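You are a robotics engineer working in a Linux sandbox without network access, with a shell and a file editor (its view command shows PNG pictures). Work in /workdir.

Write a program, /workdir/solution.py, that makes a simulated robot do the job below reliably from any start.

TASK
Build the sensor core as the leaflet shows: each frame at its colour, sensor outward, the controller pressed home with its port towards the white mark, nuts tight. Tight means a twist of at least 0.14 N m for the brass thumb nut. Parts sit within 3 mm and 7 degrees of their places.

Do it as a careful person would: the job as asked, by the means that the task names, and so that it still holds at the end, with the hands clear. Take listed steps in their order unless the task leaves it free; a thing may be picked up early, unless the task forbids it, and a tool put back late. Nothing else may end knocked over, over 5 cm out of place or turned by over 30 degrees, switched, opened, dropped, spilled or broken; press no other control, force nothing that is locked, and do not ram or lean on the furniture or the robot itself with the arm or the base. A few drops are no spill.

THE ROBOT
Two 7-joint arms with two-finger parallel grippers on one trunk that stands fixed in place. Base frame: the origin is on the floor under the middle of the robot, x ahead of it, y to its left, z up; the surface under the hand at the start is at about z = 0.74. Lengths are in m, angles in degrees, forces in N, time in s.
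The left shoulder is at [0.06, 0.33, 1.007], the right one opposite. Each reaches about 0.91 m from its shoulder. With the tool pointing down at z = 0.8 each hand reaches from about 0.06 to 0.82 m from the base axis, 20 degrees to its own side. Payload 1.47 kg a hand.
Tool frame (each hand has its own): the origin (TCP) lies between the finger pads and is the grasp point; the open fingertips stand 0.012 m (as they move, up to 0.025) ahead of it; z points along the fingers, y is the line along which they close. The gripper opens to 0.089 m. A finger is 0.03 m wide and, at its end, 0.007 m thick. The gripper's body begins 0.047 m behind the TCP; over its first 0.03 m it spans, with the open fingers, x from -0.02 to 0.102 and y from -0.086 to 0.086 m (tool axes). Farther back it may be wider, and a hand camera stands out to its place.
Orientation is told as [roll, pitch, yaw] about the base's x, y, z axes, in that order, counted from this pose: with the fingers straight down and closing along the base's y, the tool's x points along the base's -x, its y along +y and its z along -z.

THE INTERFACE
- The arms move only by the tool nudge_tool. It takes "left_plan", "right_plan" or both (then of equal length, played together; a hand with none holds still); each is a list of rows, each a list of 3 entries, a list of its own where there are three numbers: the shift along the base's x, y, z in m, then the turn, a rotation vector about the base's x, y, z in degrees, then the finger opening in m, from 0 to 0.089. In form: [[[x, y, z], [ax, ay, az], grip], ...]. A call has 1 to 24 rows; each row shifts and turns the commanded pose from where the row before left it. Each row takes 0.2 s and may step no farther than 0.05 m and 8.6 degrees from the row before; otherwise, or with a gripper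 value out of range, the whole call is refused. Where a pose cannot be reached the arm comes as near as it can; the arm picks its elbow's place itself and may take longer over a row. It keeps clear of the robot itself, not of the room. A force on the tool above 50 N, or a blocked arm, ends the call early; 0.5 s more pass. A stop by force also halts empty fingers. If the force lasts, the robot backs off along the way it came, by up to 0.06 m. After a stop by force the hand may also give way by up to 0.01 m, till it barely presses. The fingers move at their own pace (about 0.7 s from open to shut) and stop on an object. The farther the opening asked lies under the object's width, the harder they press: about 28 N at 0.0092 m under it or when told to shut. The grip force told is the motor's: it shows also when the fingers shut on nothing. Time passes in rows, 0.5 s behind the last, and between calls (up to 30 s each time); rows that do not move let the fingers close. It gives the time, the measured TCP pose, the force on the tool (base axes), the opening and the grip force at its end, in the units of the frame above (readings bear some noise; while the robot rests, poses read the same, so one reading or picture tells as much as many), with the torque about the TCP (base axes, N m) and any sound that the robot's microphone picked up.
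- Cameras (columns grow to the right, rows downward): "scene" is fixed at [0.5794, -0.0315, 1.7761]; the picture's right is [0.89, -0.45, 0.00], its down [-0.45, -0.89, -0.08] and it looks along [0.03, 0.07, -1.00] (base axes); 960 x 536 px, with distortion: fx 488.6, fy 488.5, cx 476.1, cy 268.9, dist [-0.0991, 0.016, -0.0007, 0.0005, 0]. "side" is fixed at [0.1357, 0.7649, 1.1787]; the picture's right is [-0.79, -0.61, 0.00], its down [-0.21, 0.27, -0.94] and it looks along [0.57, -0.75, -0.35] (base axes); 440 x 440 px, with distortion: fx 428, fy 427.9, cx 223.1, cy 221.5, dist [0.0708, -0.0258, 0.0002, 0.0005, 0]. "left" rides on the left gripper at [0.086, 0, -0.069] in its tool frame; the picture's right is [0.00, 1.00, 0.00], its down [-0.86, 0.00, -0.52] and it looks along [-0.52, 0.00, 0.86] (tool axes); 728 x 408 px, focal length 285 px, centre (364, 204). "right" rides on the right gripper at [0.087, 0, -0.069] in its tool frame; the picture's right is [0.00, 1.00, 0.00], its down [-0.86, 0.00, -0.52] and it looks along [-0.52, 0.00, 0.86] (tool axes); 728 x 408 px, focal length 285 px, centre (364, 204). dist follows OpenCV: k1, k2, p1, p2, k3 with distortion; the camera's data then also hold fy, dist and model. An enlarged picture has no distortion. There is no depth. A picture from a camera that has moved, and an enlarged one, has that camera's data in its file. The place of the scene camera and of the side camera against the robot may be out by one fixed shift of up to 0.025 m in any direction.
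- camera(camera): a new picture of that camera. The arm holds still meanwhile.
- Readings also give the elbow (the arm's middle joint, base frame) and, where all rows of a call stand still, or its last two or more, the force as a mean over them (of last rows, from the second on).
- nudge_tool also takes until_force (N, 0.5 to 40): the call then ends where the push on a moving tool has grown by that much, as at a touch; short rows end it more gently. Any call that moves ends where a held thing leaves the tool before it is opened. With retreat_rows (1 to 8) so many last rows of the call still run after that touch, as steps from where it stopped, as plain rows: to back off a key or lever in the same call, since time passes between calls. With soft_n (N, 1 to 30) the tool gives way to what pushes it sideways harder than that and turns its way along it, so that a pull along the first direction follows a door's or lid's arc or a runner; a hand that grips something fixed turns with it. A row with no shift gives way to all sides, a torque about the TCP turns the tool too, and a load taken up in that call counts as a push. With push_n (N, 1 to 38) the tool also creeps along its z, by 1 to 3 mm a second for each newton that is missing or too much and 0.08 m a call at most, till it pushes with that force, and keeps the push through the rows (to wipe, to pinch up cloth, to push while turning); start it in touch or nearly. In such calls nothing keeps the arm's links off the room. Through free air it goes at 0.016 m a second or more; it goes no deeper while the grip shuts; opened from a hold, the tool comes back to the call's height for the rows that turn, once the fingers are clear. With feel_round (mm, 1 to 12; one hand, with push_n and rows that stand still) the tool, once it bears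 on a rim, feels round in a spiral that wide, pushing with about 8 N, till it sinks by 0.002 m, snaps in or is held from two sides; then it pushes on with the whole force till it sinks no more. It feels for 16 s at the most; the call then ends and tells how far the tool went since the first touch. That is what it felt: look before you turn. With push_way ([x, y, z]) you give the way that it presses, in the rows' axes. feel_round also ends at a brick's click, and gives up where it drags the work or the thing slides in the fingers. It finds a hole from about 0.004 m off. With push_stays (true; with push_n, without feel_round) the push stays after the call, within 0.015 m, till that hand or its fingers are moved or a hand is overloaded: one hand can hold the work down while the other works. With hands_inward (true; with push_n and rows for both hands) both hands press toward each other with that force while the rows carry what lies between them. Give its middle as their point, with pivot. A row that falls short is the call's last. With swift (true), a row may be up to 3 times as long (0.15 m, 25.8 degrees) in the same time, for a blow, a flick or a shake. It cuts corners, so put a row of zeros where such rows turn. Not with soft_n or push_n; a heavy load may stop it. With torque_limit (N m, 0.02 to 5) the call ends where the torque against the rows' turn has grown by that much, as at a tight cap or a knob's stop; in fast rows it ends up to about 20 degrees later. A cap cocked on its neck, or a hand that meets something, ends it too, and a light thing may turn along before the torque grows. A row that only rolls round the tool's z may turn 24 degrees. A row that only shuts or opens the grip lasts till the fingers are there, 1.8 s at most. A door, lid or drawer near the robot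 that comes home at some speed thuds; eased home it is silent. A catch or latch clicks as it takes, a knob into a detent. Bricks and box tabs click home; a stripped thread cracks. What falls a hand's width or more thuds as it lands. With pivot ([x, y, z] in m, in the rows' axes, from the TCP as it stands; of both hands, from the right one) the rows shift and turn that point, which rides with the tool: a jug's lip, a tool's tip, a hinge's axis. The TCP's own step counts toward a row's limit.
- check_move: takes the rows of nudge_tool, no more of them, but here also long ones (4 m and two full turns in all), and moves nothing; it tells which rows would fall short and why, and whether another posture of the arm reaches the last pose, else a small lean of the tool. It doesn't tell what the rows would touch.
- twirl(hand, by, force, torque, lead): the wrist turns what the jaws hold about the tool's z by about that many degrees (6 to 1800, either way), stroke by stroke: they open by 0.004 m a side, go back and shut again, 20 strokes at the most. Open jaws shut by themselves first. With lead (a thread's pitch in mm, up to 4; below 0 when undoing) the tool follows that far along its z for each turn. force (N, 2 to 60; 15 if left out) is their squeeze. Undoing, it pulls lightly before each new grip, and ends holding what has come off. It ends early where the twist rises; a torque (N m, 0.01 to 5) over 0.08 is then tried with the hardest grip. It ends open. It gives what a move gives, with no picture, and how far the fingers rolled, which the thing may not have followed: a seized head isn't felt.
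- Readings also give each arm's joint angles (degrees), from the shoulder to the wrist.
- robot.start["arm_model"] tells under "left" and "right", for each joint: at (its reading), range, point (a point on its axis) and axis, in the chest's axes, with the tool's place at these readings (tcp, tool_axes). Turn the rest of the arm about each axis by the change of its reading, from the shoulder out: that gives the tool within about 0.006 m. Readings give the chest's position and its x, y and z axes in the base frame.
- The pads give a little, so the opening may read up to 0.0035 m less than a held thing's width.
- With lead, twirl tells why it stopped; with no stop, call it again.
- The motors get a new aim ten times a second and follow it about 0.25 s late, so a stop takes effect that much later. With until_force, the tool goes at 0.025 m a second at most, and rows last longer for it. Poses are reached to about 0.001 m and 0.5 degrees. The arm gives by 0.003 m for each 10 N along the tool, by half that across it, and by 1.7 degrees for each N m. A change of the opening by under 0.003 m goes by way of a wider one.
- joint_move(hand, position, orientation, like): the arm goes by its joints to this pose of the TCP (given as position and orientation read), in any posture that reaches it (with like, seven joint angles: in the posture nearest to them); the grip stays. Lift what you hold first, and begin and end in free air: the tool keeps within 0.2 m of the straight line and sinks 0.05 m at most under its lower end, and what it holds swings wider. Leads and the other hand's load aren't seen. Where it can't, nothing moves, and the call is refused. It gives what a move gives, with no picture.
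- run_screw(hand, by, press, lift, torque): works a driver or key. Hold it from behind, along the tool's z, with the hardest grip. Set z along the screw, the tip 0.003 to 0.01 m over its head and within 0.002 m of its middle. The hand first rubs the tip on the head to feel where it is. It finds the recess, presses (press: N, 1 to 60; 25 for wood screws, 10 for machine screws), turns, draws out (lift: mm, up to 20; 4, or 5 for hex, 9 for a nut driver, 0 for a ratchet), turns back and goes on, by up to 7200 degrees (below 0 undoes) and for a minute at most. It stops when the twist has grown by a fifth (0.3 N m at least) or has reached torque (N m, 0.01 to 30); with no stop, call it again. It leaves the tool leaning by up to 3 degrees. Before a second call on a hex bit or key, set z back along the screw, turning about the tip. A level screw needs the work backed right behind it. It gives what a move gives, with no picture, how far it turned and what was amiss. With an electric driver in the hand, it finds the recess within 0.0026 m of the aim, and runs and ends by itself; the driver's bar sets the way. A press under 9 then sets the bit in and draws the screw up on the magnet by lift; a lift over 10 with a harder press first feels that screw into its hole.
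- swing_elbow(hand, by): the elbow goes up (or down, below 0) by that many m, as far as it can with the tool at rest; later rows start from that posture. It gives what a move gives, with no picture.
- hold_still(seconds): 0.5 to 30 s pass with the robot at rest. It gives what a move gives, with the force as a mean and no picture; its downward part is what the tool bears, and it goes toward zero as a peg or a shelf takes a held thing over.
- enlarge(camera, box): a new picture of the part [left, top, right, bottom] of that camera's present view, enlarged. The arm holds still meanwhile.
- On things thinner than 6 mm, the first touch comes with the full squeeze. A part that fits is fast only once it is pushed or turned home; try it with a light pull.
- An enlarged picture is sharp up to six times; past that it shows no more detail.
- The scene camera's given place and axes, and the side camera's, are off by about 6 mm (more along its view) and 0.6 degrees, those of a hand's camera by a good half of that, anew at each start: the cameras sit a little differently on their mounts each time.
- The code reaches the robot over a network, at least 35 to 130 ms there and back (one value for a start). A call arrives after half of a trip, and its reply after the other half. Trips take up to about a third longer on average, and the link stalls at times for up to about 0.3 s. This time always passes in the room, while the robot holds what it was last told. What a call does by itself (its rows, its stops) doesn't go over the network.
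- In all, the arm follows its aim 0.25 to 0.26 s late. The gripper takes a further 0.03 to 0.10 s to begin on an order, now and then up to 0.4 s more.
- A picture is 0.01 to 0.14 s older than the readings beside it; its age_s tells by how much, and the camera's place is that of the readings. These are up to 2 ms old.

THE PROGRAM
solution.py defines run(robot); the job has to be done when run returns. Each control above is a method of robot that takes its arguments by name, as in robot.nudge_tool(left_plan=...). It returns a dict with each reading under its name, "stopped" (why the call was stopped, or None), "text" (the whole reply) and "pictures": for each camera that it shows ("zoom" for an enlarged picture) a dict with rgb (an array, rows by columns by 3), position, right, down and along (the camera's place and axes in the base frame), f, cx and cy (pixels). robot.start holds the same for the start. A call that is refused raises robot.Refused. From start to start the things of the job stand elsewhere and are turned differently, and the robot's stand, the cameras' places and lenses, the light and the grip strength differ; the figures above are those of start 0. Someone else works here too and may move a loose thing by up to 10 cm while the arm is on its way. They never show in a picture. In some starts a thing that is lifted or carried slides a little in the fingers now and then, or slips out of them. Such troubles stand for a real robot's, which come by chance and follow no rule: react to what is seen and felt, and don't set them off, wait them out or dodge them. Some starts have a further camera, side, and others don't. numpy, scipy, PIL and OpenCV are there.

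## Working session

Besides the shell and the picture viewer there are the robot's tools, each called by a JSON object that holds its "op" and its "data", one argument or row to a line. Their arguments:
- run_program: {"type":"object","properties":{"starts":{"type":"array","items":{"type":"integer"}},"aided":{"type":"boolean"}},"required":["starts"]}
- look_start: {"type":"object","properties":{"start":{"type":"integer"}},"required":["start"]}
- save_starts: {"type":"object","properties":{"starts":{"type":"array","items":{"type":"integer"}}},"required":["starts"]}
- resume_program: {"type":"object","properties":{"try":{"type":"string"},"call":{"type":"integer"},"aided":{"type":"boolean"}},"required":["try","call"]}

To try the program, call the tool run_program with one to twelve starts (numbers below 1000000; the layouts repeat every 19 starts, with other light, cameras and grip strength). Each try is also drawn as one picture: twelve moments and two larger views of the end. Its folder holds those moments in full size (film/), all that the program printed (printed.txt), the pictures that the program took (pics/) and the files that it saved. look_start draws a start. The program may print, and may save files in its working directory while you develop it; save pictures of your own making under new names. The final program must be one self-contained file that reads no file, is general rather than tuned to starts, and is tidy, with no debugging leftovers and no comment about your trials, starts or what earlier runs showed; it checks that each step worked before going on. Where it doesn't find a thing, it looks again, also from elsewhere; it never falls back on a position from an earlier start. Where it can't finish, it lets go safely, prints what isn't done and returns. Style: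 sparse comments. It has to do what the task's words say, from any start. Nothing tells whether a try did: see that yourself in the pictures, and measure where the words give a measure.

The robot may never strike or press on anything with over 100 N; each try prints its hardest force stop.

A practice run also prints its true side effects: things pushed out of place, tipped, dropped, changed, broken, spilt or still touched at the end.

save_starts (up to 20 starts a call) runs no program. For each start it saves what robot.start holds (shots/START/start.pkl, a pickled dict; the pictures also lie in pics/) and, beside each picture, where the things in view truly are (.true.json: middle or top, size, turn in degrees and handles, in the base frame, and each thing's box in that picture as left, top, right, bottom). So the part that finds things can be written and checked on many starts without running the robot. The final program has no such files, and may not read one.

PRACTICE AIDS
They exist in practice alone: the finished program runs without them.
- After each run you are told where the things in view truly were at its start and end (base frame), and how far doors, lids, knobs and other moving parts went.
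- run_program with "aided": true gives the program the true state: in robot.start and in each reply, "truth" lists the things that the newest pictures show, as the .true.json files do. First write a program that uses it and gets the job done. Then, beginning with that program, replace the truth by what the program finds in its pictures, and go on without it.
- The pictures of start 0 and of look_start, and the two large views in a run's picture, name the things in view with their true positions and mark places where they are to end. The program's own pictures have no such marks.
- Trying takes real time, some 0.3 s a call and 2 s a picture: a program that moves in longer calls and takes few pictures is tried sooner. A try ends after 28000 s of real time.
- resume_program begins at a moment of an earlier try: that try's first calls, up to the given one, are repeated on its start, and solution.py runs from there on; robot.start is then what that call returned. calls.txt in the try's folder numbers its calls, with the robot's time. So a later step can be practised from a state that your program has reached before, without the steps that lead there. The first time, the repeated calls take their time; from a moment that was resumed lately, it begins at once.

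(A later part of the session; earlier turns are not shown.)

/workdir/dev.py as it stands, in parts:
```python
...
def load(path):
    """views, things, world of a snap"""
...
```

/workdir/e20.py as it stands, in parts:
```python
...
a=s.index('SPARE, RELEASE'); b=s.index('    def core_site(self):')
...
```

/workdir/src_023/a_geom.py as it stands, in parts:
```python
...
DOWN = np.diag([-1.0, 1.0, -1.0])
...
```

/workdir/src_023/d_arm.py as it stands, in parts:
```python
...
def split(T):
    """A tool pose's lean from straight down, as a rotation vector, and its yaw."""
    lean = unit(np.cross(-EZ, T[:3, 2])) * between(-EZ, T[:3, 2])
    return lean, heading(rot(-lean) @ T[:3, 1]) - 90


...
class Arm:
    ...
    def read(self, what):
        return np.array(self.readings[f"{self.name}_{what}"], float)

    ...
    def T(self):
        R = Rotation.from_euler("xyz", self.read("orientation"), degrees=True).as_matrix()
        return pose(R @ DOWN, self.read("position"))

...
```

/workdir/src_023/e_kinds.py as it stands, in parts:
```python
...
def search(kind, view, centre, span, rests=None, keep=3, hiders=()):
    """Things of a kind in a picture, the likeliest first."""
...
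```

```bash
cd /workdir && for s in 16 35 21 12; do echo "== $s"; grep "EXP side\|EXP top\|EXP down\|EXP twirl" runs/024_start$s/log.txt | python3 -c "
import sys,re
out=''
for l in sys.stdin:
    if 'down' in l: out+=' DOWN '+l.split('down')[1].strip()+'\n   '
    elif 'twirl' in l: out+='\n twirl '+l.split(') ')[1].split('[')[0].strip()[:30]
    elif 'side' in l:
        m=re.search(r'side (\S+) (\S+) (\S+) grip \[(\S+)\] turned (\S+) .* tq (\S+) .* (\w+)$',l)
        out+=f' [{m[1]} r{m[2]} dz{m[3]}: '+(f'STOP@{float(m[5]):.0f}' if m[7]=='True' else f'no {m[6]}')+']'
    else:
        m=re.search(r'top (\S+) (\S+) turned (\S+) f (\[.*?\]) (\[.*?\]) tq (\S+)',l)
        out+=f' <top {m[1]} g{m[2]} '+('STOP' if 'stopped' in l else 'no')+f'@{float(m[3]):.0f} F{m[5].split()[-1][:-1]} tq{m[6]}>'
print(out)
"; grep -h "====" runs/024_start$s/log.txt | tr '\n' ' '; echo; done
```

```text
== 16
 DOWN 2178 0
    [0.13 r3 dz0: STOP@-12] [0.15 r3 dz0: STOP@-2] [0.17 r3 dz0: no 0.13] [0.17 r8 dz0: no 0.11] [0.17 r1.5 dz0: no 0.11] [0.17 r3 dz-2: no 0.15] [0.17 r3 dz2: no 0.14] <top 0.12 g0 STOP@-51 F0.30 tq0> <top 0.15 g0 no@-60 F13.8 tq0.07>
 twirl 900
 twirl 900
 twirl 344 the twist at the wrist ros DOWN 2144 0
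    [0.13 r3 dz0: STOP@-9] [0.15 r3 dz0: STOP@-13] [0.17 r3 dz0: no 0.06] [0.17 r8 dz0: no 0.05] [0.17 r1.5 dz0: no 0.08] [0.17 r3 dz-2: no 0.11] [0.17 r3 dz2: no 0.09] <top 0.12 g0.008 STOP@-1 F1.6 tq-0.01> <top 0.15 g0.008 no@-60 F14.2 tq0.09> DOWN 2172 0.521
    [0.13 r3 dz0: STOP@-6] [0.15 r3 dz0: no 0.1] [0.15 r8 dz0: STOP@-37] [0.15 r1.5 dz0: STOP@-35] [0.15 r3 dz-2: no 0.11] [0.15 r3 dz2: STOP@-39] <top 0.12 g0.004 STOP@-8 F1.2 tq0.04> <top 0.15 g0.004 no@-60 F16.7 tq0.13>
 twirl 900
 twirl 900
 twirl 332 the twist at the wrist ros DOWN 2132 0
    [0.13 r3 dz0: STOP@-18] [0.15 r3 dz0: no 0.03] [0.15 r8 dz0: STOP@-56] [0.15 r1.5 dz0: no 0.06] [0.15 r3 dz-2: STOP@-43] [0.15 r3 dz2: STOP@-44] <top 0.12 g0.012 no@-60 F11.2 tq0.02>
101 #58 [real 258 cpu 38] ==== step post 173 #111 [real 453 cpu 43] ==== step post 240 #167 [real 626 cpu 46] ==== step post 307 #218 [real 749 cpu 49] ==== step post 378 #275 [real 823 cpu 52] ==== step top frame 483 #348 [real 921 cpu 59] ==== step nut 775 #541 [real 1484 cpu 67] ==== step nut 1105 #663 [real 2045 cpu 74] ==== step nut 1383 #849 [real 2518 cpu 80] ==== step nut 
== 35
 DOWN 2175 0.433
    [0.13 r3 dz0: STOP@-5] [0.15 r3 dz0: STOP@-53] [0.17 r3 dz0: no 0.08] [0.17 r8 dz0: no 0.12] [0.17 r1.5 dz0: no 0.12] [0.17 r3 dz-2: no 0.1] [0.17 r3 dz2: STOP@-45] <top 0.12 g0 no@-60 F13.3 tq0.1>
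 twirl 900
 twirl 900
 twirl 344 the twist at the wrist ros DOWN 2144 0
    [0.13 r3 dz0: STOP@-30] [0.15 r3 dz0: STOP@-3] [0.17 r3 dz0: STOP@-54] [0.19 r3 dz0: no 0.12] [0.19 r8 dz0: no 0.09] [0.19 r1.5 dz0: no 0.1] [0.19 r3 dz-2: no 0.08] [0.19 r3 dz2: no 0.08] <top 0.12 g0.008 STOP@-7 F0.00 tq-0.01> <top 0.15 g0.008 no@-60 F14.7 tq0.06> DOWN 2169 1.67
    [0.13 r3 dz0: STOP@-10] [0.15 r3 dz0: STOP@-30] [0.17 r3 dz0: STOP@-33] [0.19 r3 dz0: no 0.15] [0.19 r8 dz0: no 0.11] [0.19 r1.5 dz0: no 0.08] [0.19 r3 dz-2: no 0.15] [0.19 r3 dz2: no 0.15] <top 0.12 g0.004 STOP@-27 F0.20 tq0.02> <top 0.15 g0.004 no@-60 F14.0 tq0.1>
 twirl 900
 twirl 799
 twirl 432 the twist at the wrist ros DOWN 2131 0
    [0.13 r3 dz0: STOP@-6] [0.15 r3 dz0: STOP@-10] [0.17 r3 dz0: no 0.04] [0.17 r8 dz0: no 0.1] [0.17 r1.5 dz0: no 0.06] [0.17 r3 dz-2: no 0.09] [0.17 r3 dz2: no 0.07] <top 0.12 g0.012 no@-60 F12.6 tq-0.03>
93 #58 [real 244 cpu 38] ==== step post 160 #113 [real 420 cpu 42] ==== step post 224 #167 [real 604 cpu 45] ==== step post 293 #224 [real 743 cpu 48] ==== step post 361 #280 [real 814 cpu 52] ==== step top frame 424 #333 [real 881 cpu 56] ==== step nut 689 #508 [real 1381 cpu 62] ==== step nut 1029 #637 [real 1914 cpu 69] ==== step nut 1319 #823 [real 2460 cpu 77] ==== step nut 
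== 21
 DOWN 2174 0.503
    [0.13 r3 dz0: STOP@-2] [0.15 r3 dz0: STOP@-2] [0.17 r3 dz0: STOP@-4] [0.19 r3 dz0: no 0.1] [0.19 r8 dz0: no 0.12] [0.19 r1.5 dz0: no 0.08] [0.19 r3 dz-2: no 0.07] [0.19 r3 dz2: no 0.06] <top 0.12 g0 STOP@-57 F0.80 tq-0.02> <top 0.15 g0 no@-60 F11.1 tq0.08>
 twirl 900
 twirl 900
 twirl 354 the twist at the wrist ros DOWN 2154 0
    [0.13 r3 dz0: STOP@-13] [0.15 r3 dz0: STOP@-14] [0.17 r3 dz0: STOP@-19] [0.19 r3 dz0: no 0.09] [0.19 r8 dz0: no 0.09] [0.19 r1.5 dz0: no 0.09] [0.19 r3 dz-2: no 0.14] [0.19 r3 dz2: no 0.11] <top 0.12 g0.008 no@-60 F10.0 tq-0.04> DOWN 3003 0
    [0.13 r3 dz0: STOP@-5] [0.15 r3 dz0: no 0.01] [0.15 r8 dz0: STOP@-7] [0.15 r1.5 dz0: STOP@-2]
130 #74 [real 323 cpu 40] ==== step post 202 #130 [real 521 cpu 44] ==== step post 277 #193 [real 706 cpu 49] ==== step post 346 #248 [real 787 cpu 52] ==== step post 415 #303 [real 859 cpu 55] ==== step top frame 484 #354 [real 929 cpu 60] ==== step nut 767 #536 [real 1490 cpu 68] ==== step nut 1629 #895 [real 2692 cpu 237] ==== step nut 
== 12
 DOWN 2175 0.198
    [0.13 r3 dz0: STOP@-15] [0.15 r3 dz0: STOP@-15] [0.17 r3 dz0: STOP@-19] [0.19 r3 dz0: no 0.08] [0.19 r8 dz0: no 0.04] [0.19 r1.5 dz0: no 0.11] [0.19 r3 dz-2: no 0.11] [0.19 r3 dz2: no 0.03] <top 0.12 g0 no@-60 F14.7 tq0.16>
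 twirl 900
 twirl 900
 twirl 354 the twist at the wrist ros DOWN 2154 0
    [0.13 r3 dz0: STOP@-6] [0.15 r3 dz0: no 0.1] [0.15 r8 dz0: STOP@-30] [0.15 r1.5 dz0: STOP@-14] [0.15 r3 dz-2: STOP@-15] [0.15 r3 dz2: STOP@-15] <top 0.12 g0.008 no@-60 F10.6 tq0> DOWN 2167 0
    [0.13 r3 dz0: STOP@-17] [0.15 r3 dz0: no 0.07] [0.15 r8 dz0: no 0.02] [0.15 r1.5 dz0: no 0.12] [0.15 r3 dz-2: no 0.2] [0.15 r3 dz2: STOP@-15] <top 0.12 g0.004 STOP@-34 F2.9 tq0.03> <top 0.15 g0.004 STOP@-57 F0.50 tq0> <top 0.18 g0.004 STOP@-4 F0.50 tq0> <top 0.21 g0.004 no@-60 F14.2 tq0.1>
 twirl 900
 twirl 900
 twirl 358 the twist at the wrist ros DOWN 2158 0
    [0.13 r3 dz0: STOP@-6] [0.15 r3 dz0: no 0.09] [0.15 r8 dz0: no 0.13] [0.15 r1.5 dz0: no 0.1] [0.15 r3 dz-2: no 0.1] [0.15 r3 dz2: no 0.14] <top 0.12 g0.012 no@-60 F14.2 tq0.11>
141 #75 [real 349 cpu 40] ==== step post 211 #131 [real 541 cpu 44] ==== step post 278 #184 [real 703 cpu 47] ==== step post 349 #242 [real 786 cpu 51] ==== step post 414 #296 [real 854 cpu 54] ==== step top frame 483 #348 [real 928 cpu 59] ==== step nut 746 #514 [real 1453 cpu 67] ==== step nut 1038 #616 [real 1915 cpu 74] ==== step nut 1385 #815 [real 2513 cpu 97] ==== step nut 
```

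```bash
cd /workdir && awk '$1>=767' runs/024_start21/log.txt | grep -v "  snap\| feel " | sed 's/the torque grew by the amount asked/TQ/; s/ j \[.*\] \[.*\]//' | cut -c1-210 | head -150
```

```text
767 #536 core 0.65 (532.3,67.5,740.0|-55.1) [1.4 -1.5 0.00]
767 #536 confirm 0.8 (597.7,56.1,835.8|-55.1 t0.4)
767 #536   off [-0.07 0.15 1.1] 0.418 -0.022
767 #536 [real 1490 cpu 68] ==== step nut
787 #550 located <nut (511.7,-175.2,753.2|1.0 t177.7) s0.85> 0.74 from [<nut (512.6,-175.9,752.2|-0.1 t180.0) s0.83> <nut (511.6,-175.1,740.0|-1.7) s0.80> <nut (511.6,-175.1,740.0|0.3) s0.80>] was <nut (512.0,-
787 #550 grasp right 485 60 w22 (503.0,-173.1,768.9|166.0 t170.0)
819 #554 before pick 0.749 [0.37 -0.17 0.00]
827 #556 at grasp [-0.00 -0.00 -0.00] [-0.07 0.12 0.15] [-1.3 0.20 -0.20]
828 #557 gripped 21.1 [-0.60 0.70 0.60]
830 #558 lifted 21.1 [0.40 0.20 -0.30]
835 #560 posture [33.8 -0.81 -3.1 129.8 -30.0 50.8 -58.8] [21.9 -0.60 8.9 129.7 -30.0 51.0 -58.9]
851 #566 stop right stopped in row 12 (right hand): the force on the tool changed by as much as was asked; the commanded pose now lies on the row's line, as far along as the tool got [0.10 -0.60 0.90]
851 #566 laid [0.00 0.00 0.00] [0.02 -0.03 0.06] [0.10 -0.60 0.90]
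868 #577 located <nut (493.6,-240.6,740.2|-6.3 t1.0) s0.92> 0.86 from [<nut (493.6,-240.8,740.0|-1.4) s0.90> <nut (493.6,-240.8,740.0|-0.5) s0.90> <nut (494.7,-241.8,752.2|-0.1 t180.0) s0.74>] was <nut (493.2,-
868 #577 grasp right 8 0 w22 (493.5,-240.6,769.2|-51.3 t180.0)
876 #581 before pick 0.762 [-0.15 0.02 0.00]
886 #587 at grasp [0.00 -0.00 0.00] [0.14 -0.02 0.01] [0.40 0.30 0.00]
887 #588 gripped 21.8 [-0.20 -0.20 -1.00]
889 #589 lifted 21.8 [0.30 0.30 -0.50]
891 #591 SOUND heard: thud [stopped text time chest position chest axes heard stopped (right hand) pictures]
891 #591 SOUND stopped (right hand): the held thing left the tool; the commanded pose is now the measured one [stopped text time chest position chest axes heard stopped (right hand) pictures]
894 #591 short [-0.33 -0.75 -20.8] [-0.08 0.06 -0.17] [43.8 44.5 -0.10 61.8 0.20 73.6 -6.5] 174 0.607 stopped (right hand): the held thing left the tool; the commanded pose is now the measured one
894 #591 TROUBLE the nut slipped out of the fingers
899 #600 trace [439.0 -149.0 750.0] 0.948
908 #606 located <nut (441.8,-148.9,751.6|-153.8 t91.8) s0.79> 0.7 from [<nut (432.8,-144.0,775.9|-141.9 t90.0) s0.59> <nut (427.0,-130.2,770.9|4.4 t48.0) s0.56> <nut (431.7,-143.7,781.3|-146.2 t132.0) s0.47>] 
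908 #606 grasp right 190 30 w22 (432.3,-129.6,770.3|116.2 t170.0)
925 #610 before pick 0.711 [-0.42 0.26 -0.00]
934 #613 at grasp [-0.00 -0.00 0.00] [0.18 0.09 0.16] [0.30 -0.20 -0.50]
934 #614 gripped 21.5 [-0.80 0.10 0.50]
936 #615 lifted 21.5 [0.10 -0.10 -0.70]
943 #618 posture [53.7 -1.9 -2.3 133.0 -40.1 70.1 43.5] [42.0 -2.0 9.2 133.1 -39.6 69.7 43.1]
957 #623 stop right stopped in row 3 (right hand): the force on the tool changed by as much as was asked; the commanded pose now lies on the row's line, as far along as the tool got [-0.60 -0.20 -0.70]
957 #623 laid [0.00 -0.00 0.00] [-0.12 0.00 0.06] [-0.60 -0.20 -0.70]
974 #634 located <nut (473.1,-61.6,740.0|-5.2 t0.9) s0.89> 0.81 from [<nut (473.1,-61.6,740.0|-4.3) s0.87> <nut (473.0,-61.5,740.0|-0.1) s0.87> <nut (477.2,-62.1,745.9|-97.1 t48.0) s0.74>] was <nut (473.7,-61.1
974 #634 grasp left 6 0 w22 (473.0,-61.5,769.0|-95.2 t180.0)
985 #639 before pick 0.78 [0.32 0.36 0.00]
996 #644 at grasp [0.00 -0.00 0.00] [-0.01 -0.10 0.24] [0.10 -0.30 0.10]
997 #645 gripped 21.5 [0.10 0.40 -0.10]
999 #646 lifted 21.5 [-0.10 -0.60 0.20]
999 #647 SOUND heard: thud [stopped text time chest position chest axes heard pictures]
1001 #647 TROUBLE the nut slipped out of the fingers
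1006 #656 trace [359.0 -147.0 750.0] 0.914
1009 #659 trace [444.0 35.0 750.0] 0.897
1021 #666 located <nut (444.3,38.3,753.6|-1.8 t176.6) s0.83> 0.77 from [<nut (443.6,37.6,740.0|-0.2) s0.86> <nut (444.9,38.1,752.2|-0.4 t180.0) s0.81> <nut (440.7,36.5,748.0|0.5) s0.81>] was <nut (444.0,35.0,75
1021 #666 grasp left 485 60 w22 (436.1,33.5,769.4|-151.8 t170.0)
1054 #668 posture [43.1 3.3 -1.3 124.2 -12.2 49.8 -102.4] [35.1 3.4 6.8 124.0 -12.7 50.0 -102.0]
1055 #670 before pick 0.84 [0.13 -0.25 0.00]
1065 #675 at grasp [0.00 -0.00 0.00] [-0.04 -0.14 -0.06] [0.70 0.60 0.70]
1066 #676 gripped 21.5 [-0.40 0.40 0.30]
1068 #677 lifted 21.5 [-0.10 -0.20 -0.30]
1073 #679 posture [52.1 0.07 -3.9 129.9 -34.0 45.7 -36.8] [42.3 0.30 6.0 129.7 -33.9 45.9 -36.6]
1075 #680 posture [61.0 0.85 -5.6 132.5 -55.8 49.5 29.9] [44.8 0.90 10.6 132.4 -56.0 49.7 29.8]
1088 #685 stop left stopped in row 12 (left hand): the force on the tool changed by as much as was asked; the commanded pose now lies on the row's line, as far along as the tool got [-0.10 -0.60 0.40]
1088 #685 laid [0.00 0.00 0.00] [0.06 -0.08 -0.22] [-0.10 -0.60 0.40]
1115 #700 located <nut (412.0,-1.1,751.0|108.4 t88.5) s0.67> 0.66 from [<nut (411.9,-1.3,750.9|109.1 t90.0) s0.79> <nut (412.7,-0.6,752.9|124.2 t100.2) s0.65> <nut (423.9,1.6,745.9|-83.8 t48.0) s0.64>] was <nut
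1115 #700 grasp right 210 25 w22 (427.3,4.0,773.0|18.4 t175.0)
1143 #703 posture [43.3 5.7 -0.28 121.4 -2.7 48.4 26.4] [35.0 5.6 8.3 121.7 -3.9 48.1 27.3]
1144 #705 before pick 0.793 [-0.61 0.27 0.00]
1154 #710 at grasp [0.00 -0.00 -0.00] [-0.03 0.09 0.01] [-0.40 0.80 0.30]
1155 #711 gripped 21.6 [0.30 -0.60 0.30]
1157 #712 lifted 21.6 [0.50 -0.60 -0.20]
1176 #720 stop right stopped in row 12 (right hand): the force on the tool changed by as much as was asked; the commanded pose now lies on the row's line, as far along as the tool got [-0.70 0.70 0.00]
1176 #720 laid [-0.00 -0.00 -0.00] [0.13 -0.15 -0.16] [-0.70 0.70 0.00]
1188 #729 located <nut (360.7,-141.8,753.6|38.0 t177.7) s0.84> 0.72 from [<nut (359.8,-140.3,739.0|36.7 t9.9) s0.83> <nut (361.5,-141.9,752.2|0.3 t180.0) s0.82> <nut (360.3,-141.6,740.0|0.2) s0.79>] was <nut (3
1188 #729 grasp right 485 60 w22 (357.0,-133.0,769.3|113.0 t170.0)
1216 #733 before pick 0.78 [-0.10 0.12 -0.00]
1225 #736 at grasp [0.00 -0.00 -0.00] [-0.17 0.14 -0.14] [0.10 1.00 0.10]
1226 #737 gripped 21.9 [0.10 -0.90 -0.10]
1228 #738 lifted 21.9 [0.60 0.20 -0.10]
1244 #745 stop right stopped in row 12 (right hand): the force on the tool changed by as much as was asked; the commanded pose now lies on the row's line, as far along as the tool got [-0.90 -0.40 0.20]
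1244 #745 laid [0.00 0.00 -0.00] [-0.04 0.06 0.04] [-0.90 -0.40 0.20]
1255 #754 located <nut (363.7,-147.2,750.2|-147.4 t88.6) s0.72> 0.7 from [<nut (363.9,-147.4,750.9|-145.3 t90.0) s0.77> <nut (357.9,-136.4,745.9|21.4 t48.0) s0.70> <nut (363.4,-147.3,753.0|35.6 t100.1) s0.68>] 
1255 #754 grasp right 202 26.5 w22 (358.6,-129.1,770.7|122.6 t165.0)
1270 #758 before pick 0.748 [0.27 -0.23 0.00]
1279 #761 at grasp [-0.00 0.00 0.00] [-0.14 0.03 0.13] [0.00 0.60 -0.30]
1280 #762 gripped 21.5 [-0.60 -0.60 -0.10]
1282 #763 lifted 21.5 [-0.40 0.10 0.00]
1298 #770 stop right stopped in row 2 (right hand): the force on the tool changed by as much as was asked; the commanded pose now lies on the row's line, as far along as the tool got [0.50 0.10 0.40]
1298 #770 laid [0.00 -0.00 0.00] [0.28 -0.07 -0.02] [0.50 0.10 0.40]
1309 #779 located <nut (361.8,-143.0,740.2|-0.1 t0.9) s0.90> 0.83 from [<nut (362.1,-142.9,740.0|0.2) s0.88> <nut (363.4,-143.5,752.2|-0.4 t180.0) s0.74> <nut (362.9,-145.3,742.0|-156.5 t20.2) s0.73>] was <nut 
1309 #779 grasp right 8 0 w22 (361.9,-143.0,769.2|119.9 t180.0)
1316 #783 before pick 0.792 [0.26 -0.29 0.00]
1324 #787 at grasp [-0.00 -0.00 -0.00] [0.07 0.27 0.18] [-0.40 -0.60 -0.10]
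1326 #788 gripped 21.7 [0.50 -0.50 -0.10]
1327 #789 lifted 21.7 [0.10 0.70 -0.30]
1342 #798 core 0.61 (532.2,67.2,740.0|-55.0) [-0.15 -0.33 0.00]
1342 #798 in hand 0.57 [0.76 -0.28 -1.1] [-0.07 1.4 -0.02]
1350 #806   nut 2.4 [0.09 -0.15] [0.09 -0.21 0.15] [0.20 1.1 -0.10]
1350 #807   nut 3.6 [-0.11 0.25] [0.09 -0.21 0.15] [1.4 0.90 -0.90]
1351 #808   nut 3.6 [-0.11 0.25] [0.09 -0.21 0.15] [1.4 1.00 -0.50]
1352 #809   nut 3.6 [-0.11 0.25] [0.09 -0.21 0.15] [0.00 -1.1 1.4]
1353 #810   nut 3.6 [-0.11 0.25] [0.09 -0.21 0.25] [-0.50 -0.70 4.3]
1403 #811 EXP twirl (543.9,133.1,868.5|-130.5 t179.8) 900  [56.2 47.6 -20.8 66.2 16.5 68.8 166.2]
1472 #816 EXP twirl (542.9,133.7,861.1|49.5 t179.8) 900  [35.7 47.1 13.3 66.5 -10.2 67.6 -0.80]
1509 #820 EXP twirl (543.1,134.5,862.9|48.1 t179.5) 354 the twist at the wrist rose to the torque asked for [36.1 47.7 13.0 65.2 -10.2 68.7 0.60]
1519 #828 EXP down 2154 0
1528 #837 stop right stopped in row 5 (right hand): TQ; the commanded pose is now the measured one [-1.9 -0.60 -0.60]
1528 #837 EXP side 0.13 3 0 grip [27.7] turned -12.9 f [-1.9 1.5 0.40] [-1.9 -0.60 -0.60] tq -0.04 [0.20 1.1 -0.13] True
1534 #842 stop right stopped in row 6 (right hand): TQ; the commanded pose is now the measured one [-0.30 -0.60 0.90]
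1534 #842 EXP side 0.15 3 0 grip [28.0] turned -13.5 f [0.30 0.00 0.80] [-0.30 -0.60 0.90] tq -0.06 [-1.1 -0.10 0.37] True
1540 #846 stop right stopped in row 7 (right hand): TQ; the commanded pose is now the measured one [0.90 -0.70 -0.10]
1540 #846 EXP side 0.17 3 0 grip [27.9] turned -19.1 f [0.20 0.00 0.40] [0.90 -0.70 -0.10] tq -0.08 [-1.8 -0.40 0.47] True
1550 #851 EXP side 0.19 3 0 grip [27.9] turned -60 f [0.20 0.20 0.00] [-0.60 1.1 -0.30] tq 0.09 [-0.30 1.3 0.27] False
1560 #859 EXP side 0.19 8 0 grip [27.8] turned -59.8 f [3.0 0.30 0.10] [1.7 3.1 0.20] tq 0.09 [0.50 0.40 0.17] False
1577 #865 EXP side 0.19 1.5 0 grip [27.7] turned -59.8 f [3.0 -0.80 1.2] [-2.2 3.5 0.80] tq 0.09 [-1.0 2.5 0.47] False
1590 #870 EXP side 0.19 3 -2 grip [28.2] turned -59.7 f [4.3 -0.40 1.6] [0.60 4.6 -0.30] tq 0.14 [-0.70 1.5 -1.9] False
1605 #880 EXP side 0.19 3 2 grip [27.5] turned -59.8 f [3.5 0.20 0.60] [2.0 5.7 -0.50] tq 0.11 [0.20 1.7 1.7] False
1614 #886 stop right stopped in row 8 (right hand): the force on the tool changed by as much as was asked; the commanded pose now lies on the row's line, as far along as the tool got [-1.4 0.60 0.40]
1623 #888 EXP top 0.12 0.008 turned -59.8 f [-1.00 -5.1 10.2] [2.4 0.40 10.0] tq -0.04 [2.9 0.90 9.2] 6.6 
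1629 #895 core 0.6 (540.1,72.1,740.0|-58.0) [8.0 4.9 0.00]
1629 #895 confirm 0.76 (554.7,136.9,835.2|-58.0 t0.4)
1629 #895   off [-0.42 0.01 0.55] 0.392 0.00677
1629 #895 [real 2692 cpu 237] ==== step nut
1652 #910 located <nut (422.6,-2.2,741.3|1.2 t0.6) s0.90> 0.83 from [<nut (423.3,-2.3,740.0|0.2) s0.89> <nut (419.7,-3.1,748.0|-0.4) s0.87> <nut (421.2,-2.8,760.2|-0.1 t180.0) s0.71>] was <nut (422.6,-1.6,743.1
1652 #910 grasp left 1 0 w22 (422.6,-2.3,770.3|-178.8 t180.0)
1664 #915 before pick 0.823 [0.07 -0.44 0.00]
1673 #918 at grasp [-0.00 -0.00 -0.00] [0.00 0.00 -0.05] [0.00 0.60 -0.30]
1674 #919 gripped 21.4 [-0.50 -0.10 -0.50]
1676 #920 lifted 21.4 [0.40 -0.20 -0.30]
1691 #929 core 0.59 (540.5,72.1,740.0|-57.9) [0.36 -0.03 -0.00]
1691 #929 in hand 0.58 [-3.1 -0.12 3.8] [0.12 -2.8 0.07]
1698 #936 core 0.6 (540.5,72.2,740.0|-57.8) [-0.01 0.14 -0.00]
1698 #936 in hand 0.64 [0.75 -0.13 -0.76] [0.02 -0.79 -0.00]
1706 #944   nut 2.2 [0.62 -0.18] [0.13 0.29 0.10] [0.90 0.10 1.5]
1707 #945   nut 2.3 [0.43 0.20] [-0.01 0.14 0.00] [-1.1 -0.10 4.2]
1716 #952 EXP stroke 0 150 gap 0 f0 [-0.30 -0.10 0.90] f1 [-0.20 0.00 0.30] p0 [0.40 -0.50 0.40] p1 [0.20 -0.80 0.20] tq 0.01 None
1726 #960 EXP stroke 1 301 gap 0.1 f0 [-0.10 0.20 0.00] f1 [0.00 -0.40 0.40] p0 [-0.68 0.30 0.32] p1 [-0.58 -0.20 0.32] tq 0.01 None
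1734 #965 EXP stroke 2 451 gap 0 f0 [0.60 0.00 0.30] f1 [0.40 -0.20 0.40] p0 [0.61 -0.01 -0.56] p1 [-0.59 -0.11 0.54] tq -0.01 None
1742 #970 EXP stroke 3 601 gap 0.1 f0 [-0.70 0.10 -0.70] f1 [0.80 0.90 -0.60] p0 [0.09 -0.19 -0.35] p1 [-1.1 -0.49 0.05] tq 0 None
1748 #974 EXP stroke 4 751 gap 0 f0 [-0.10 -0.50 0.50] f1 [-1.1 0.30 -0.20] p0 [0.54 -0.20 0.67] p1 [-0.46 -0.20 0.77] tq 0.02 None
1757 #980 EXP stroke 5 902 gap 0 f0 [0.40 -0.50 0.50] f1 [0.30 -0.20 0.30] p0 [0.45 0.36 -0.11] p1 [1.3 0.46 0.09] tq 0.03 None
1764 #984 EXP stroke 6 1052 gap 0.3 f0 [0.20 -0.60 0.40] f1 [0.10 0.40 -0.30] p0 [0.57 0.15 0.30] p1 [0.97 -0.45 0.50] tq 0.02 None
1772 #989 EXP stroke 7 1202 gap 0.2 f0 [0.10 0.30 0.10] f1 [-0.10 0.60 0.30] p0 [0.43 -0.10 -0.58] p1 [1.0 -0.50 -0.08] tq 0.01 None
1779 #993 EXP stroke 8 1352 gap 0 f0 [0.00 0.10 0.20] f1 [0.40 -0.30 -0.40] p0 [-0.19 -0.13 0.54] p1 [1.7 -0.53 0.74] tq 0.02 None
1788 #999 EXP stroke 9 1502 gap 0 f0 [-0.40 0.10 -0.20] f1 [-0.10 0.30 0.60] p0 [-0.02 -0.13 -0.35] p1 [-0.22 -0.53 -1.4] tq 0.02 None
1797 #1006 EXP stroke 10 1652 gap 0.1 f0 [0.30 0.20 1.2] f1 [-0.20 -1.1 0.10] p0 [-0.18 0.57 0.37] p1 [0.22 0.37 1.6] tq 0.01 None
1805 #1011 EXP stroke 11 1802 gap 0 f0 [-1.3 0.10 0.00] f1 [0.00 0.10 0.20] p0 [-0.39 -0.56 0.39] p1 [0.11 -0.26 -0.11] tq 0.04 None
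1812 #1016 EXP stroke 12 1952 gap 0.2 f0 [0.90 -0.20 0.40] f1 [-1.00 -0.30 -0.60] p0 [0.17 -0.04 0.01] p1 [-0.23 0.46 0.11] tq 0 None
1819 #1020 EXP stroke 13 2102 gap 0 f0 [0.50 0.20 0.00] f1 [1.5 0.00 0.90] p0 [-0.32 0.10 0.52] p1 [-0.32 0.50 0.92] tq 0 None
1828 #1026 EXP stroke 14 2252 gap 0 f0 [-1.1 -0.10 -0.50] f1 [0.60 -0.60 0.10] p0 [0.05 0.31 0.04] p1 [-0.15 0.11 0.84] tq 0.03 None
1835 #1030 EXP stroke 15 2402 gap 0.2 f0 [0.00 -0.20 0.70] f1 [-0.90 -0.10 -0.20] p0 [0.17 0.16 0.45] p1 [0.67 0.76 0.55] tq 0 None
1843 #1035 EXP stroke 16 2552 gap 0 f0 [0.20 -0.10 1.5] f1 [0.00 0.10 1.00] p0 [-0.44 -0.08 0.97] p1 [-0.14 -0.18 0.97] tq 0.01 None
1852 #1042 EXP stroke 17 2702 gap 0.1 f0 [-0.10 1.6 4.5] f1 [-0.90 -0.30 4.8] p0 [0.44 -0.24 1.4] p1 [-0.76 -0.34 1.5] tq 0.04 None
1861 #1047 EXP stroke 18 2852 gap 0.2 f0 [-0.80 0.20 4.9] f1 [-0.20 -1.3 4.0] p0 [0.21 -0.27 1.7] p1 [-0.29 -0.07 1.7] tq -0.02 None
1869 #1052 EXP stroke 19 3003 gap 0 f0 [-0.80 -0.10 2.9] f1 [-1.5 0.10 6.9] p0 [0.53 -0.80 2.2] p1 [-0.07 -0.50 2.1] tq 0 None
1869 #1052 EXP down 3003 0
1875 #1057 SOUND stopped in row 4 (left hand): the held thing left the tool; the commanded pose is now the measured one [stopped text time chest position chest axes stopped in row 4 (left hand) pictures]
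1876 #1057 stop left stopped in row 4 (left hand): the held thing left the tool; the commanded pose is now the measured one [-0.10 0.10 1.2]
1876 #1057 EXP side 0.13 3 0 grip [22.3] turned -5.24 f [-2.3 0.20 4.1] [-0.10 0.10 1.2] tq -0.02 [-0.10 -0.81 2.3] True
1885 #1062 EXP side 0.15 3 0 grip [23.1] turned -60.1 f [-0.40 0.50 3.1] [-0.70 -1.3 4.6] tq 0.01 [-0.20 -1.1 2.1] False
```

```bash
cd /workdir && python3 - <<'E'
import glob,re
for d in sorted(glob.glob('runs/02[134]_start*')):
    L=open(d+'/log.txt').read().split('\n'); out=[]
    for i,l in enumerate(L):
        if re.search(r'   nut [\d.]',l) and not re.search(r'   nut [\d.]',L[i+1]):
            j=i
            while 'in hand' not in L[j]: j-=1
            nxt=next((x for x in L[i+1:] if 'TROUBLE' in x or 'confirm' in x),'')
            out.append(l.split()[3]+'/'+L[j].split()[4]+('!' +nxt.split('TROUBLE')[1][:22] if 'TROUBLE' in nxt else ''))
    print(d[5:],' '.join(out))
E
awk '$1>=1690 && $1<1710' runs/024_start21/log.txt | cut -c1-150; awk '$1>=980 && $1<1040' runs/023_start16/log.txt | cut -c1-150
```

```text
021_start20 6.7/0.76 4/0.65 4/0.67 4.8/0.7! the nut is not tight
021_start21 4.4/0.65! the nut is not tight 4.1/0.75! the nut is not tight
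021_start22 4.7/0.66 4.1/0.74 4.9/0.74 4.1/0.67
021_start24 
021_start28 4.8/0.65 4.9/0.65 2/0.63 5.4/0.66
021_start29 4.7/0.61! the nut is not tight 4.2/0.68! the nut is not tight 4.6/0.69! the nut is not tight 4.4/0.61
021_start30 
021_start31 4/0.62! the nut is not tight 4.1/0.72! the nut is not tight 2.3/0.81
021_start32 5.3/0.65 5.5/0.65 4.6/0.62! the nut is not tight 5.1/0.71! the nut is not tight
021_start35 3.5/0.59! the nut is not tight
021_start36 5.5/0.62 4.3/0.61 2.9/0.77 5.2/0.65
021_start37 4.5/0.67 4.8/0.63 5.2/0.71 4.7/0.72
023_start0 
023_start13 
023_start16 4.4/0.64! the base is no longer 2.1/0.63
023_start21 4.3/0.68
023_start29 
023_start3 
023_start30 
023_start31 
023_start35 
023_start4 
023_start5 
023_start7 4.7/0.63
024_start12 4.1/0.6 4.8/0.71 4.5/0.65 4.2/0.68
024_start16 4.9/0.66 4.9/0.66 3.8/0.76 5.2/0.66
024_start21 3.8/0.66 3.6/0.57 2.3/0.64
024_start35 3.8/0.58 4.9/0.66 2.6/0.79 3.9/0.62
1691 #929 core 0.59 (540.5,72.1,740.0|-57.9) [0.36 -0.03 -0.00]
1691 #929 in hand 0.58 [-3.1 -0.12 3.8] [0.12 -2.8 0.07]
1691 #929   snap k082_held
1698 #936 core 0.6 (540.5,72.2,740.0|-57.8) [-0.01 0.14 -0.00]
1698 #936 in hand 0.64 [0.75 -0.13 -0.76] [0.02 -0.79 -0.00]
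1698 #936   snap k083_held
1704 #941   feel -1.5 [-0.67 -0.00] [-0.01 0.14 0.00] [0.00 0.00 0.00]
1704 #942   feel -0.3 [0.37 0.46] [0.06 0.21 0.00] [0.30 0.60 -0.10]
1705 #943   feel 1.4 [0.47 -0.54] [0.06 0.21 0.00] [-0.70 0.10 -0.40]
1706 #944   feel 2.2 [0.62 -0.18] [0.13 0.29 0.10] [0.90 0.10 1.5]
1706 #944   nut 2.2 [0.62 -0.18] [0.13 0.29 0.10] [0.90 0.10 1.5]
1707 #945   nut 2.3 [0.43 0.20] [-0.01 0.14 0.00] [-1.1 -0.10 4.2]
983 #625 core 0.56 (488.5,-54.1,740.0|50.5) [0.90 -0.86 -0.00]
983 #625 in hand 0.63 [0.57 0.07 -0.93] [-0.05 0.83 0.01]
983 #625   snap k048_held
990 #632   feel -2.8 [0.58 0.24] [0.27 0.17 0.26] [0.00 0.00 0.00]
991 #633   feel -2.8 [0.51 0.18] [0.19 0.23 0.16] [0.40 0.40 0.80]
992 #634   feel -2.7 [0.54 0.31] [0.11 0.30 0.16] [-0.30 1.2 1.9]
993 #635   feel -1.5 [0.81 0.52] [0.10 0.44 0.26] [2.2 -0.40 2.6]
994 #636   feel -1.4 [0.59 0.60] [0.20 0.09 0.46] [4.5 2.1 0.80]
994 #637   feel -1 [0.58 0.67] [0.06 0.08 0.06] [4.2 2.5 4.1]
995 #638   feel -1 [0.09 0.59] [0.06 0.08 0.06] [2.8 2.3 2.7]
996 #639   feel -0.9 [-0.11 0.43] [0.06 0.08 0.06] [3.5 3.0 2.7]
997 #640   feel 0.3 [-0.46 0.19] [-0.08 0.06 0.06] [4.3 4.2 0.30]
998 #641   feel 0.7 [-0.39 0.05] [-0.00 0.00 -0.04] [2.2 3.2 1.2]
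998 #642   feel 1.9 [-0.25 0.08] [0.15 -0.13 -0.04] [0.10 0.50 2.7]
999 #643   feel 1.9 [-0.26 0.04] [0.15 -0.13 -0.04] [-0.50 1.1 5.2]
1000 #644   feel 1.9 [-0.13 0.17] [0.15 -0.13 -0.04] [0.50 -0.10 5.2]
1001 #645   feel 1.9 [-0.26 0.07] [0.15 -0.13 -0.04] [-0.70 1.6 4.9]
1002 #646   feel 1.9 [0.03 0.19] [0.31 -0.25 -0.04] [-1.1 1.3 3.6]
1002 #647   feel 2 [-0.02 0.04] [-0.20 -0.09 -0.04] [0.00 1.2 3.7]
1002 #647   nut 2 [-0.02 0.04] [-0.20 -0.09 -0.04] [0.00 1.2 3.7]
1003 #648   nut 2.1 [0.21 0.18] [-0.28 -0.03 -0.04] [-1.1 0.80 5.2]
1035 #649 EXP twirl (481.5,8.3,874.1|-66.5 t177.6) 155 the grip shut on nothing
```

```bash
cd /workdir && python3 - <<'E'
import cv2, numpy as np, pickle, glob
rows=[]
for f in ('runs/024_start21/k083_held','runs/023_start16/k048_held')+tuple(sorted(glob.glob('runs/024_start35/k*_held.jpg'))[-2:]):
    f=f.replace('.jpg','')
    d=pickle.load(open(f+'.pkl','rb')); T=d['things'][0][1]; im=cv2.imread(f+'.jpg'); x0=0; row=[]
    for v in d['views']:
        raw=cv2.imdecode(v['jpg'],1)[...,::-1]; C=v['camera']; l=(T[:3,3]+T[:3,2]*.004-C[:3,3])@C[:3,:3]; u=np.array([v['cx'],v['cy']])+v['f']*l[:2]/l[2]; r=int(v['f']*.024/l[2])
        for src,o in (((255*(raw/255.)**.7).astype(np.uint8),0),(im,x0)):
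            row.append(cv2.resize(cv2.getRectSubPix(np.ascontiguousarray(src),(2*r,2*r),(float(u[0]+o),float(u[1]))),(280,280),interpolation=cv2.INTER_CUBIC))
        x0+=raw.shape[1]
    rows.append(np.hstack(row)); print(f)
cv2.imwrite('v/a.png',np.vstack(rows))
E
grep -A1 "in hand" runs/024_start35/log.txt | tail -6
```

```text
runs/024_start21/k083_held
runs/023_start16/k048_held
runs/024_start35/k052_held
runs/024_start35/k058_held
--
1079 #669 in hand 0.79 [-2.3 -0.10 2.1] [0.00 1.4 -0.00]
1079 #669   snap k052_held
--
1370 #854 in hand 0.62 [0.54 -0.06 -0.77] [-0.07 1.3 0.02]
1370 #854   snap k058_held
```

View /workdir/v/a.png

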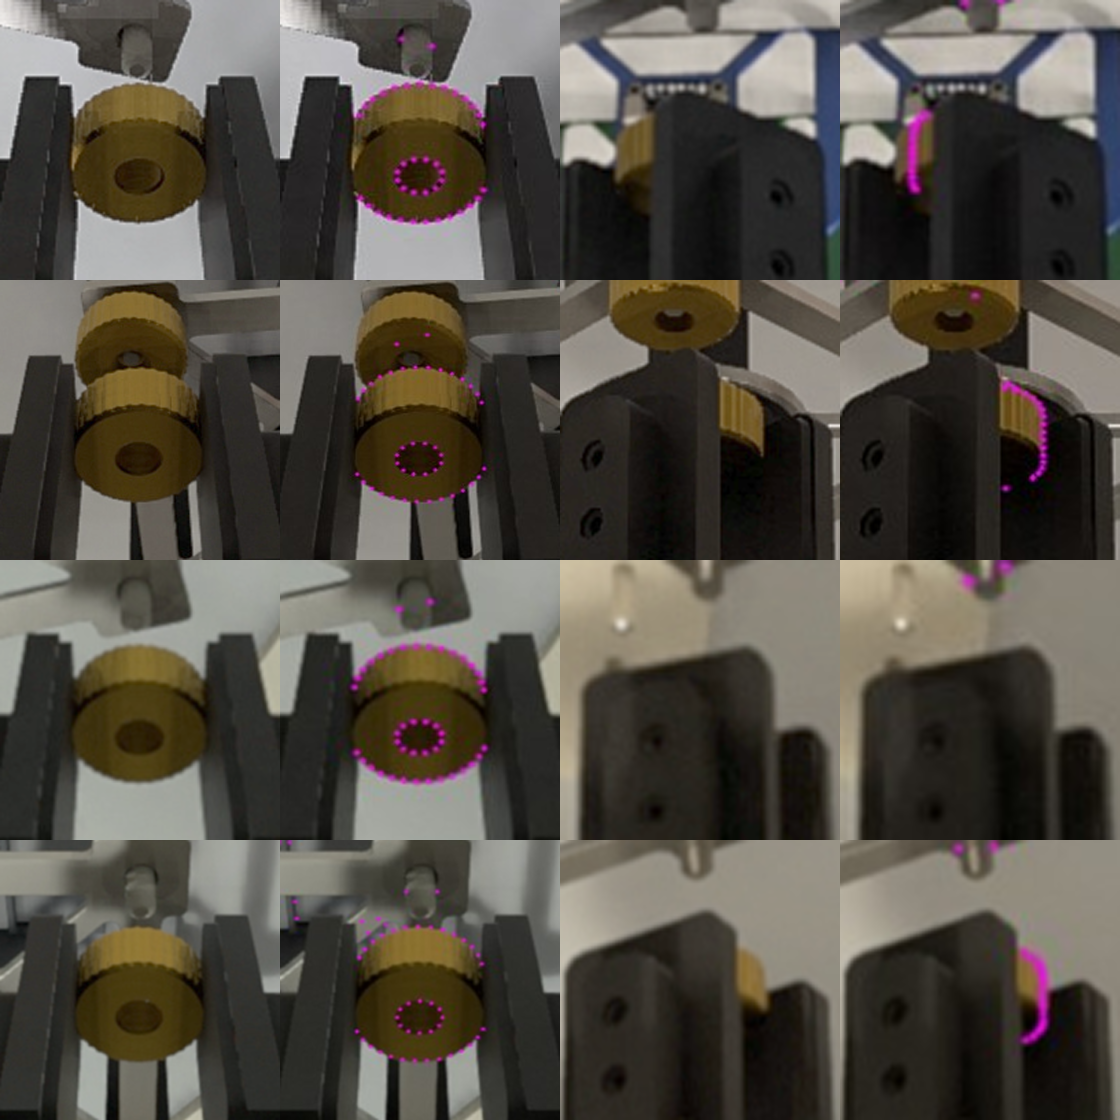

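```bash
cd /workdir && awk '$1>=1029 && $1<1110' runs/024_start35/log.txt | grep -v snap | cut -c1-150; python3 - <<'E'
import glob,re
for d in sorted(glob.glob('runs/02[14]_start*')):
    L=open(d+'/log.txt').read().split('\n')
    for i,l in enumerate(L):
        if re.search(r'   nut [\d.]',l) and not re.search(r'   nut [\d.]',L[i+1]):
            j=i; hs=[]
            while ' lifted ' not in L[j]:
                if 'in hand' in L[j]: hs.append(' '.join(L[j].split()[4:8]))
                j-=1
            while ' located ' not in L[j]: j-=1
            z=re.search(r',([\d.]+)\|',L[j])[1]
            print(d[5:],z,hs[::-1],'->',' '.join(l.split()[3:6]), 'n',sum('feel' in x for x in L[j:i]))
E
```

```text
1029 #637 core 0.63 (498.9,-84.8,740.0|41.0) [-2.7 -1.5 -0.00]
1029 #637 confirm 0.75 (432.2,-80.0,835.1|40.9 t0.8)
1029 #637   off [-0.36 0.05 0.36] 0.83 -0.0791
1029 #637 [real 1914 cpu 69] ==== step nut
1047 #651 located <nut (591.2,-336.3,740.7|2.0 t0.7) s0.90> 0.82 from [<nut (591.3,-336.6,740.0|-6.8) s0.87> <nut (591.3,-336.6,740.0|0.6) s0.86> <nut
1047 #651 grasp right 3 0 w22 (591.1,-336.3,769.7|92.0 t180.0)
1054 #655 before pick 0.781 [0.01 -0.16 0.00]
1063 #659 at grasp [0.00 -0.00 -0.00] [0.10 0.00 0.02] [0.00 0.20 -0.90]
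1064 #660 gripped 21.8 [0.60 0.40 0.20]
1066 #661 lifted 21.8 [-0.60 -0.80 -0.50]
1079 #669 core 0.64 (498.5,-84.7,740.0|40.8) [-0.34 0.06 -0.00]
1079 #669 in hand 0.79 [-2.3 -0.10 2.1] [0.00 1.4 -0.00]
1081 #670   feel -2.2 [0.67 0.04] [-0.13 0.05 -0.16] [0.00 0.00 0.00]
1082 #671   feel -1.4 [-0.33 -0.16] [-0.13 0.05 -0.16] [-0.20 -1.6 0.60]
1083 #672   feel -0.2 [-0.53 -0.06] [-0.13 0.05 -0.16] [0.10 -0.10 0.70]
1084 #673   feel 1.5 [-0.13 -0.36] [-0.13 0.05 -0.16] [-0.80 0.00 0.80]
1084 #674   feel 2.5 [-0.13 -0.16] [-0.13 0.05 -0.16] [-0.20 0.20 2.2]
1084 #674   nut 2.5 [-0.13 -0.16] [-0.13 0.05 -0.16] [-0.20 0.20 2.2]
1085 #675   nut 2.6 [-0.07 0.12] [-0.09 -0.04 -0.16] [-2.4 -2.4 3.7]
1086 #676   nut 2.6 [-0.20 0.05] [0.04 -0.09 -0.16] [-1.1 -1.1 4.4]
1092 #681 EXP stroke 0 150 gap 21.5 f0 [-2.3 -0.70 -0.10] f1 [-0.30 -4.3 -0.60] p0 [-0.70 -0.20 -0.70] p1 [-0.50 -1.2 -0.90] tq 0.01 j [18.3 7.0 4.3 1
1100 #686 EXP stroke 1 300 gap 21.6 f0 [-3.3 -0.80 0.60] f1 [0.80 -4.1 0.10] p0 [-0.38 0.38 -0.08] p1 [0.22 -1.7 -0.48] tq 0.05 j [15.9 7.0 6.7 124.8 
1108 #691 EXP stroke 2 451 gap 21.7 f0 [-0.40 -0.70 0.50] f1 [2.2 -2.5 0.40] p0 [-0.42 0.36 -0.07] p1 [-0.22 -1.4 -0.37] tq -0.01 j [14.1 7.2 8.6 124.
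021_start20 740.4 ['0.76 [-1.5 -0.00 2.0]'] -> 6.7 [-0.82 -0.76] n 5
021_start20 748.1 ['0.65 [-0.27 0.04 -0.67]'] -> 4 [0.20 -0.05] n 6
021_start20 748.5 ['0.67 [0.03 -0.00 0.86]'] -> 4 [-0.60 0.41] n 10
021_start20 740.4 ['0.7 [-0.72 0.05 0.12]'] -> 4.8 [-0.35 -0.03] n 4
021_start21 740.3 ['0.65 [-0.16 -0.10 1.6]'] -> 4.4 [-0.24 -0.32] n 5
021_start21 740.5 ['0.75 [0.31 -0.01 -0.28]'] -> 4.1 [0.16 -0.44] n 7
021_start22 740.1 ['0.66 [-0.01 0.22 -0.41]'] -> 4.7 [-0.18 -0.19] n 5
021_start22 740.6 ['0.74 [0.28 0.14 1.6]'] -> 4.1 [0.33 0.67] n 5
021_start22 740.5 ['0.74 [-0.23 0.20 0.41]'] -> 4.9 [-0.70 -0.14] n 5
021_start22 740.4 ['0.67 [0.48 0.12 -0.34]'] -> 4.1 [-0.01 -0.21] n 5
021_start28 740.1 ['0.65 [0.06 0.29 -0.12]'] -> 4.8 [0.34 -0.06] n 5
021_start28 748.4 ['0.65 [-0.02 0.17 1.5]'] -> 4.9 [-0.49 -0.06] n 6
021_start28 740.4 ['0.63 [-1.3 0.57 0.37]'] -> 2 [-0.59 0.36] n 11
021_start28 740.5 ['0.66 [-0.59 0.23 0.91]'] -> 5.4 [0.59 -0.67] n 5
021_start29 740.5 ['0.61 [-0.22 -0.30 0.15]'] -> 4.7 [-0.26 -0.25] n 5
021_start29 739.7 ['0.68 [-0.06 -0.08 -0.87]'] -> 4.2 [0.40 -0.18] n 5
021_start29 740.2 ['0.69 [-0.17 0.06 -0.35]'] -> 4.6 [-0.35 0.47] n 5
021_start29 747.7 ['0.61 [0.51 0.01 -1.3]'] -> 4.4 [-0.52 0.33] n 5
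021_start31 740.8 ['0.62 [0.43 -0.07 -0.27]'] -> 4 [-0.41 0.18] n 6
021_start31 740.0 ['0.72 [0.52 -0.10 -0.88]'] -> 4.1 [-0.10 0.28] n 5
021_start31 741.2 ['0.81 [-1.5 -0.19 1.9]'] -> 2.3 [-0.01 0.33] n 6
021_start32 740.2 ['0.65 [-0.12 0.21 1.6]'] -> 5.3 [-0.16 -0.32] n 6
021_start32 740.4 ['0.65 [-1.1 0.17 0.71]'] -> 5.5 [-0.33 -0.59] n 5
021_start32 748.7 ['0.62 [-0.15 0.12 0.05]'] -> 4.6 [0.04 0.48] n 5
021_start32 740.7 ['0.71 [-0.46 -0.11 0.84]'] -> 5.1 [-0.76 0.62] n 6
021_start35 741.0 ['0.59 [0.13 0.03 -0.54]'] -> 3.5 [-0.01 0.81] n 6
021_start36 740.8 ['0.62 [-1.2 -0.14 1.0]'] -> 5.5 [-0.71 -1.3] n 5
021_start36 740.6 ['0.61 [-0.12 -0.02 -0.32]'] -> 4.3 [-0.00 -0.42] n 5
021_start36 740.4 ['0.77 [-2.6 -0.06 2.2]'] -> 2.9 [-0.11 0.20] n 5
021_start36 739.6 ['0.65 [-0.48 -0.11 -0.06]'] -> 5.2 [-1.2 0.02] n 5
021_start37 740.9 ['0.67 [-0.41 -0.08 0.54]'] -> 4.5 [0.59 0.44] n 6
021_start37 740.5 ['0.63 [-0.06 0.15 0.23]'] -> 4.8 [0.22 0.94] n 5
021_start37 740.7 ['0.71 [-0.63 -0.21 0.56]'] -> 5.2 [-0.34 0.55] n 5
021_start37 748.8 ['0.72 [-1.0 -0.09 0.40]'] -> 4.7 [-0.56 -0.50] n 7
024_start12 740.7 ['0.6 [0.18 -0.18 -0.18]'] -> 4.1 [0.03 -0.25] n 5
024_start12 741.3 ['0.71 [-0.76 -0.21 0.89]'] -> 4.8 [-0.01 -0.16] n 5
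024_start12 740.5 ['0.65 [-0.09 -0.13 -0.10]'] -> 4.5 [-0.42 0.09] n 7
024_start12 741.6 ['0.68 [-0.38 -0.12 0.84]'] -> 4.2 [-0.46 0.10] n 5
024_start16 739.9 ['0.66 [0.06 -0.07 -0.29]'] -> 4.9 [-0.13 -0.29] n 5
024_start16 739.8 ['0.66 [-0.38 -0.12 -0.19]'] -> 4.9 [-0.76 -0.50] n 5
024_start16 740.3 ['0.76 [-1.6 -0.23 2.2]'] -> 3.8 [0.16 0.19] n 5
024_start16 748.1 ['0.66 [0.30 -0.09 -0.16]'] -> 5.2 [0.28 0.12] n 5
024_start21 740.2 ['0.66 [0.65 -0.15 -1.4]'] -> 3.8 [-0.04 -0.09] n 5
024_start21 740.2 ['0.57 [0.76 -0.28 -1.1]'] -> 3.6 [-0.11 0.25] n 5
024_start21 741.3 ['0.58 [-3.1 -0.12 3.8]', '0.64 [0.75 -0.13 -0.76]'] -> 2.3 [0.43 0.20] n 4
024_start35 740.6 ['0.58 [0.55 -0.06 -0.45]'] -> 3.8 [0.23 0.37] n 5
024_start35 740.2 ['0.66 [-0.44 0.08 0.16]'] -> 4.9 [-0.99 -0.03] n 5
024_start35 740.7 ['0.79 [-2.3 -0.10 2.1]'] -> 2.6 [-0.20 0.05] n 5
024_start35 748.5 ['0.62 [0.54 -0.06 -0.77]'] -> 3.9 [-0.04 -0.24] n 5
```

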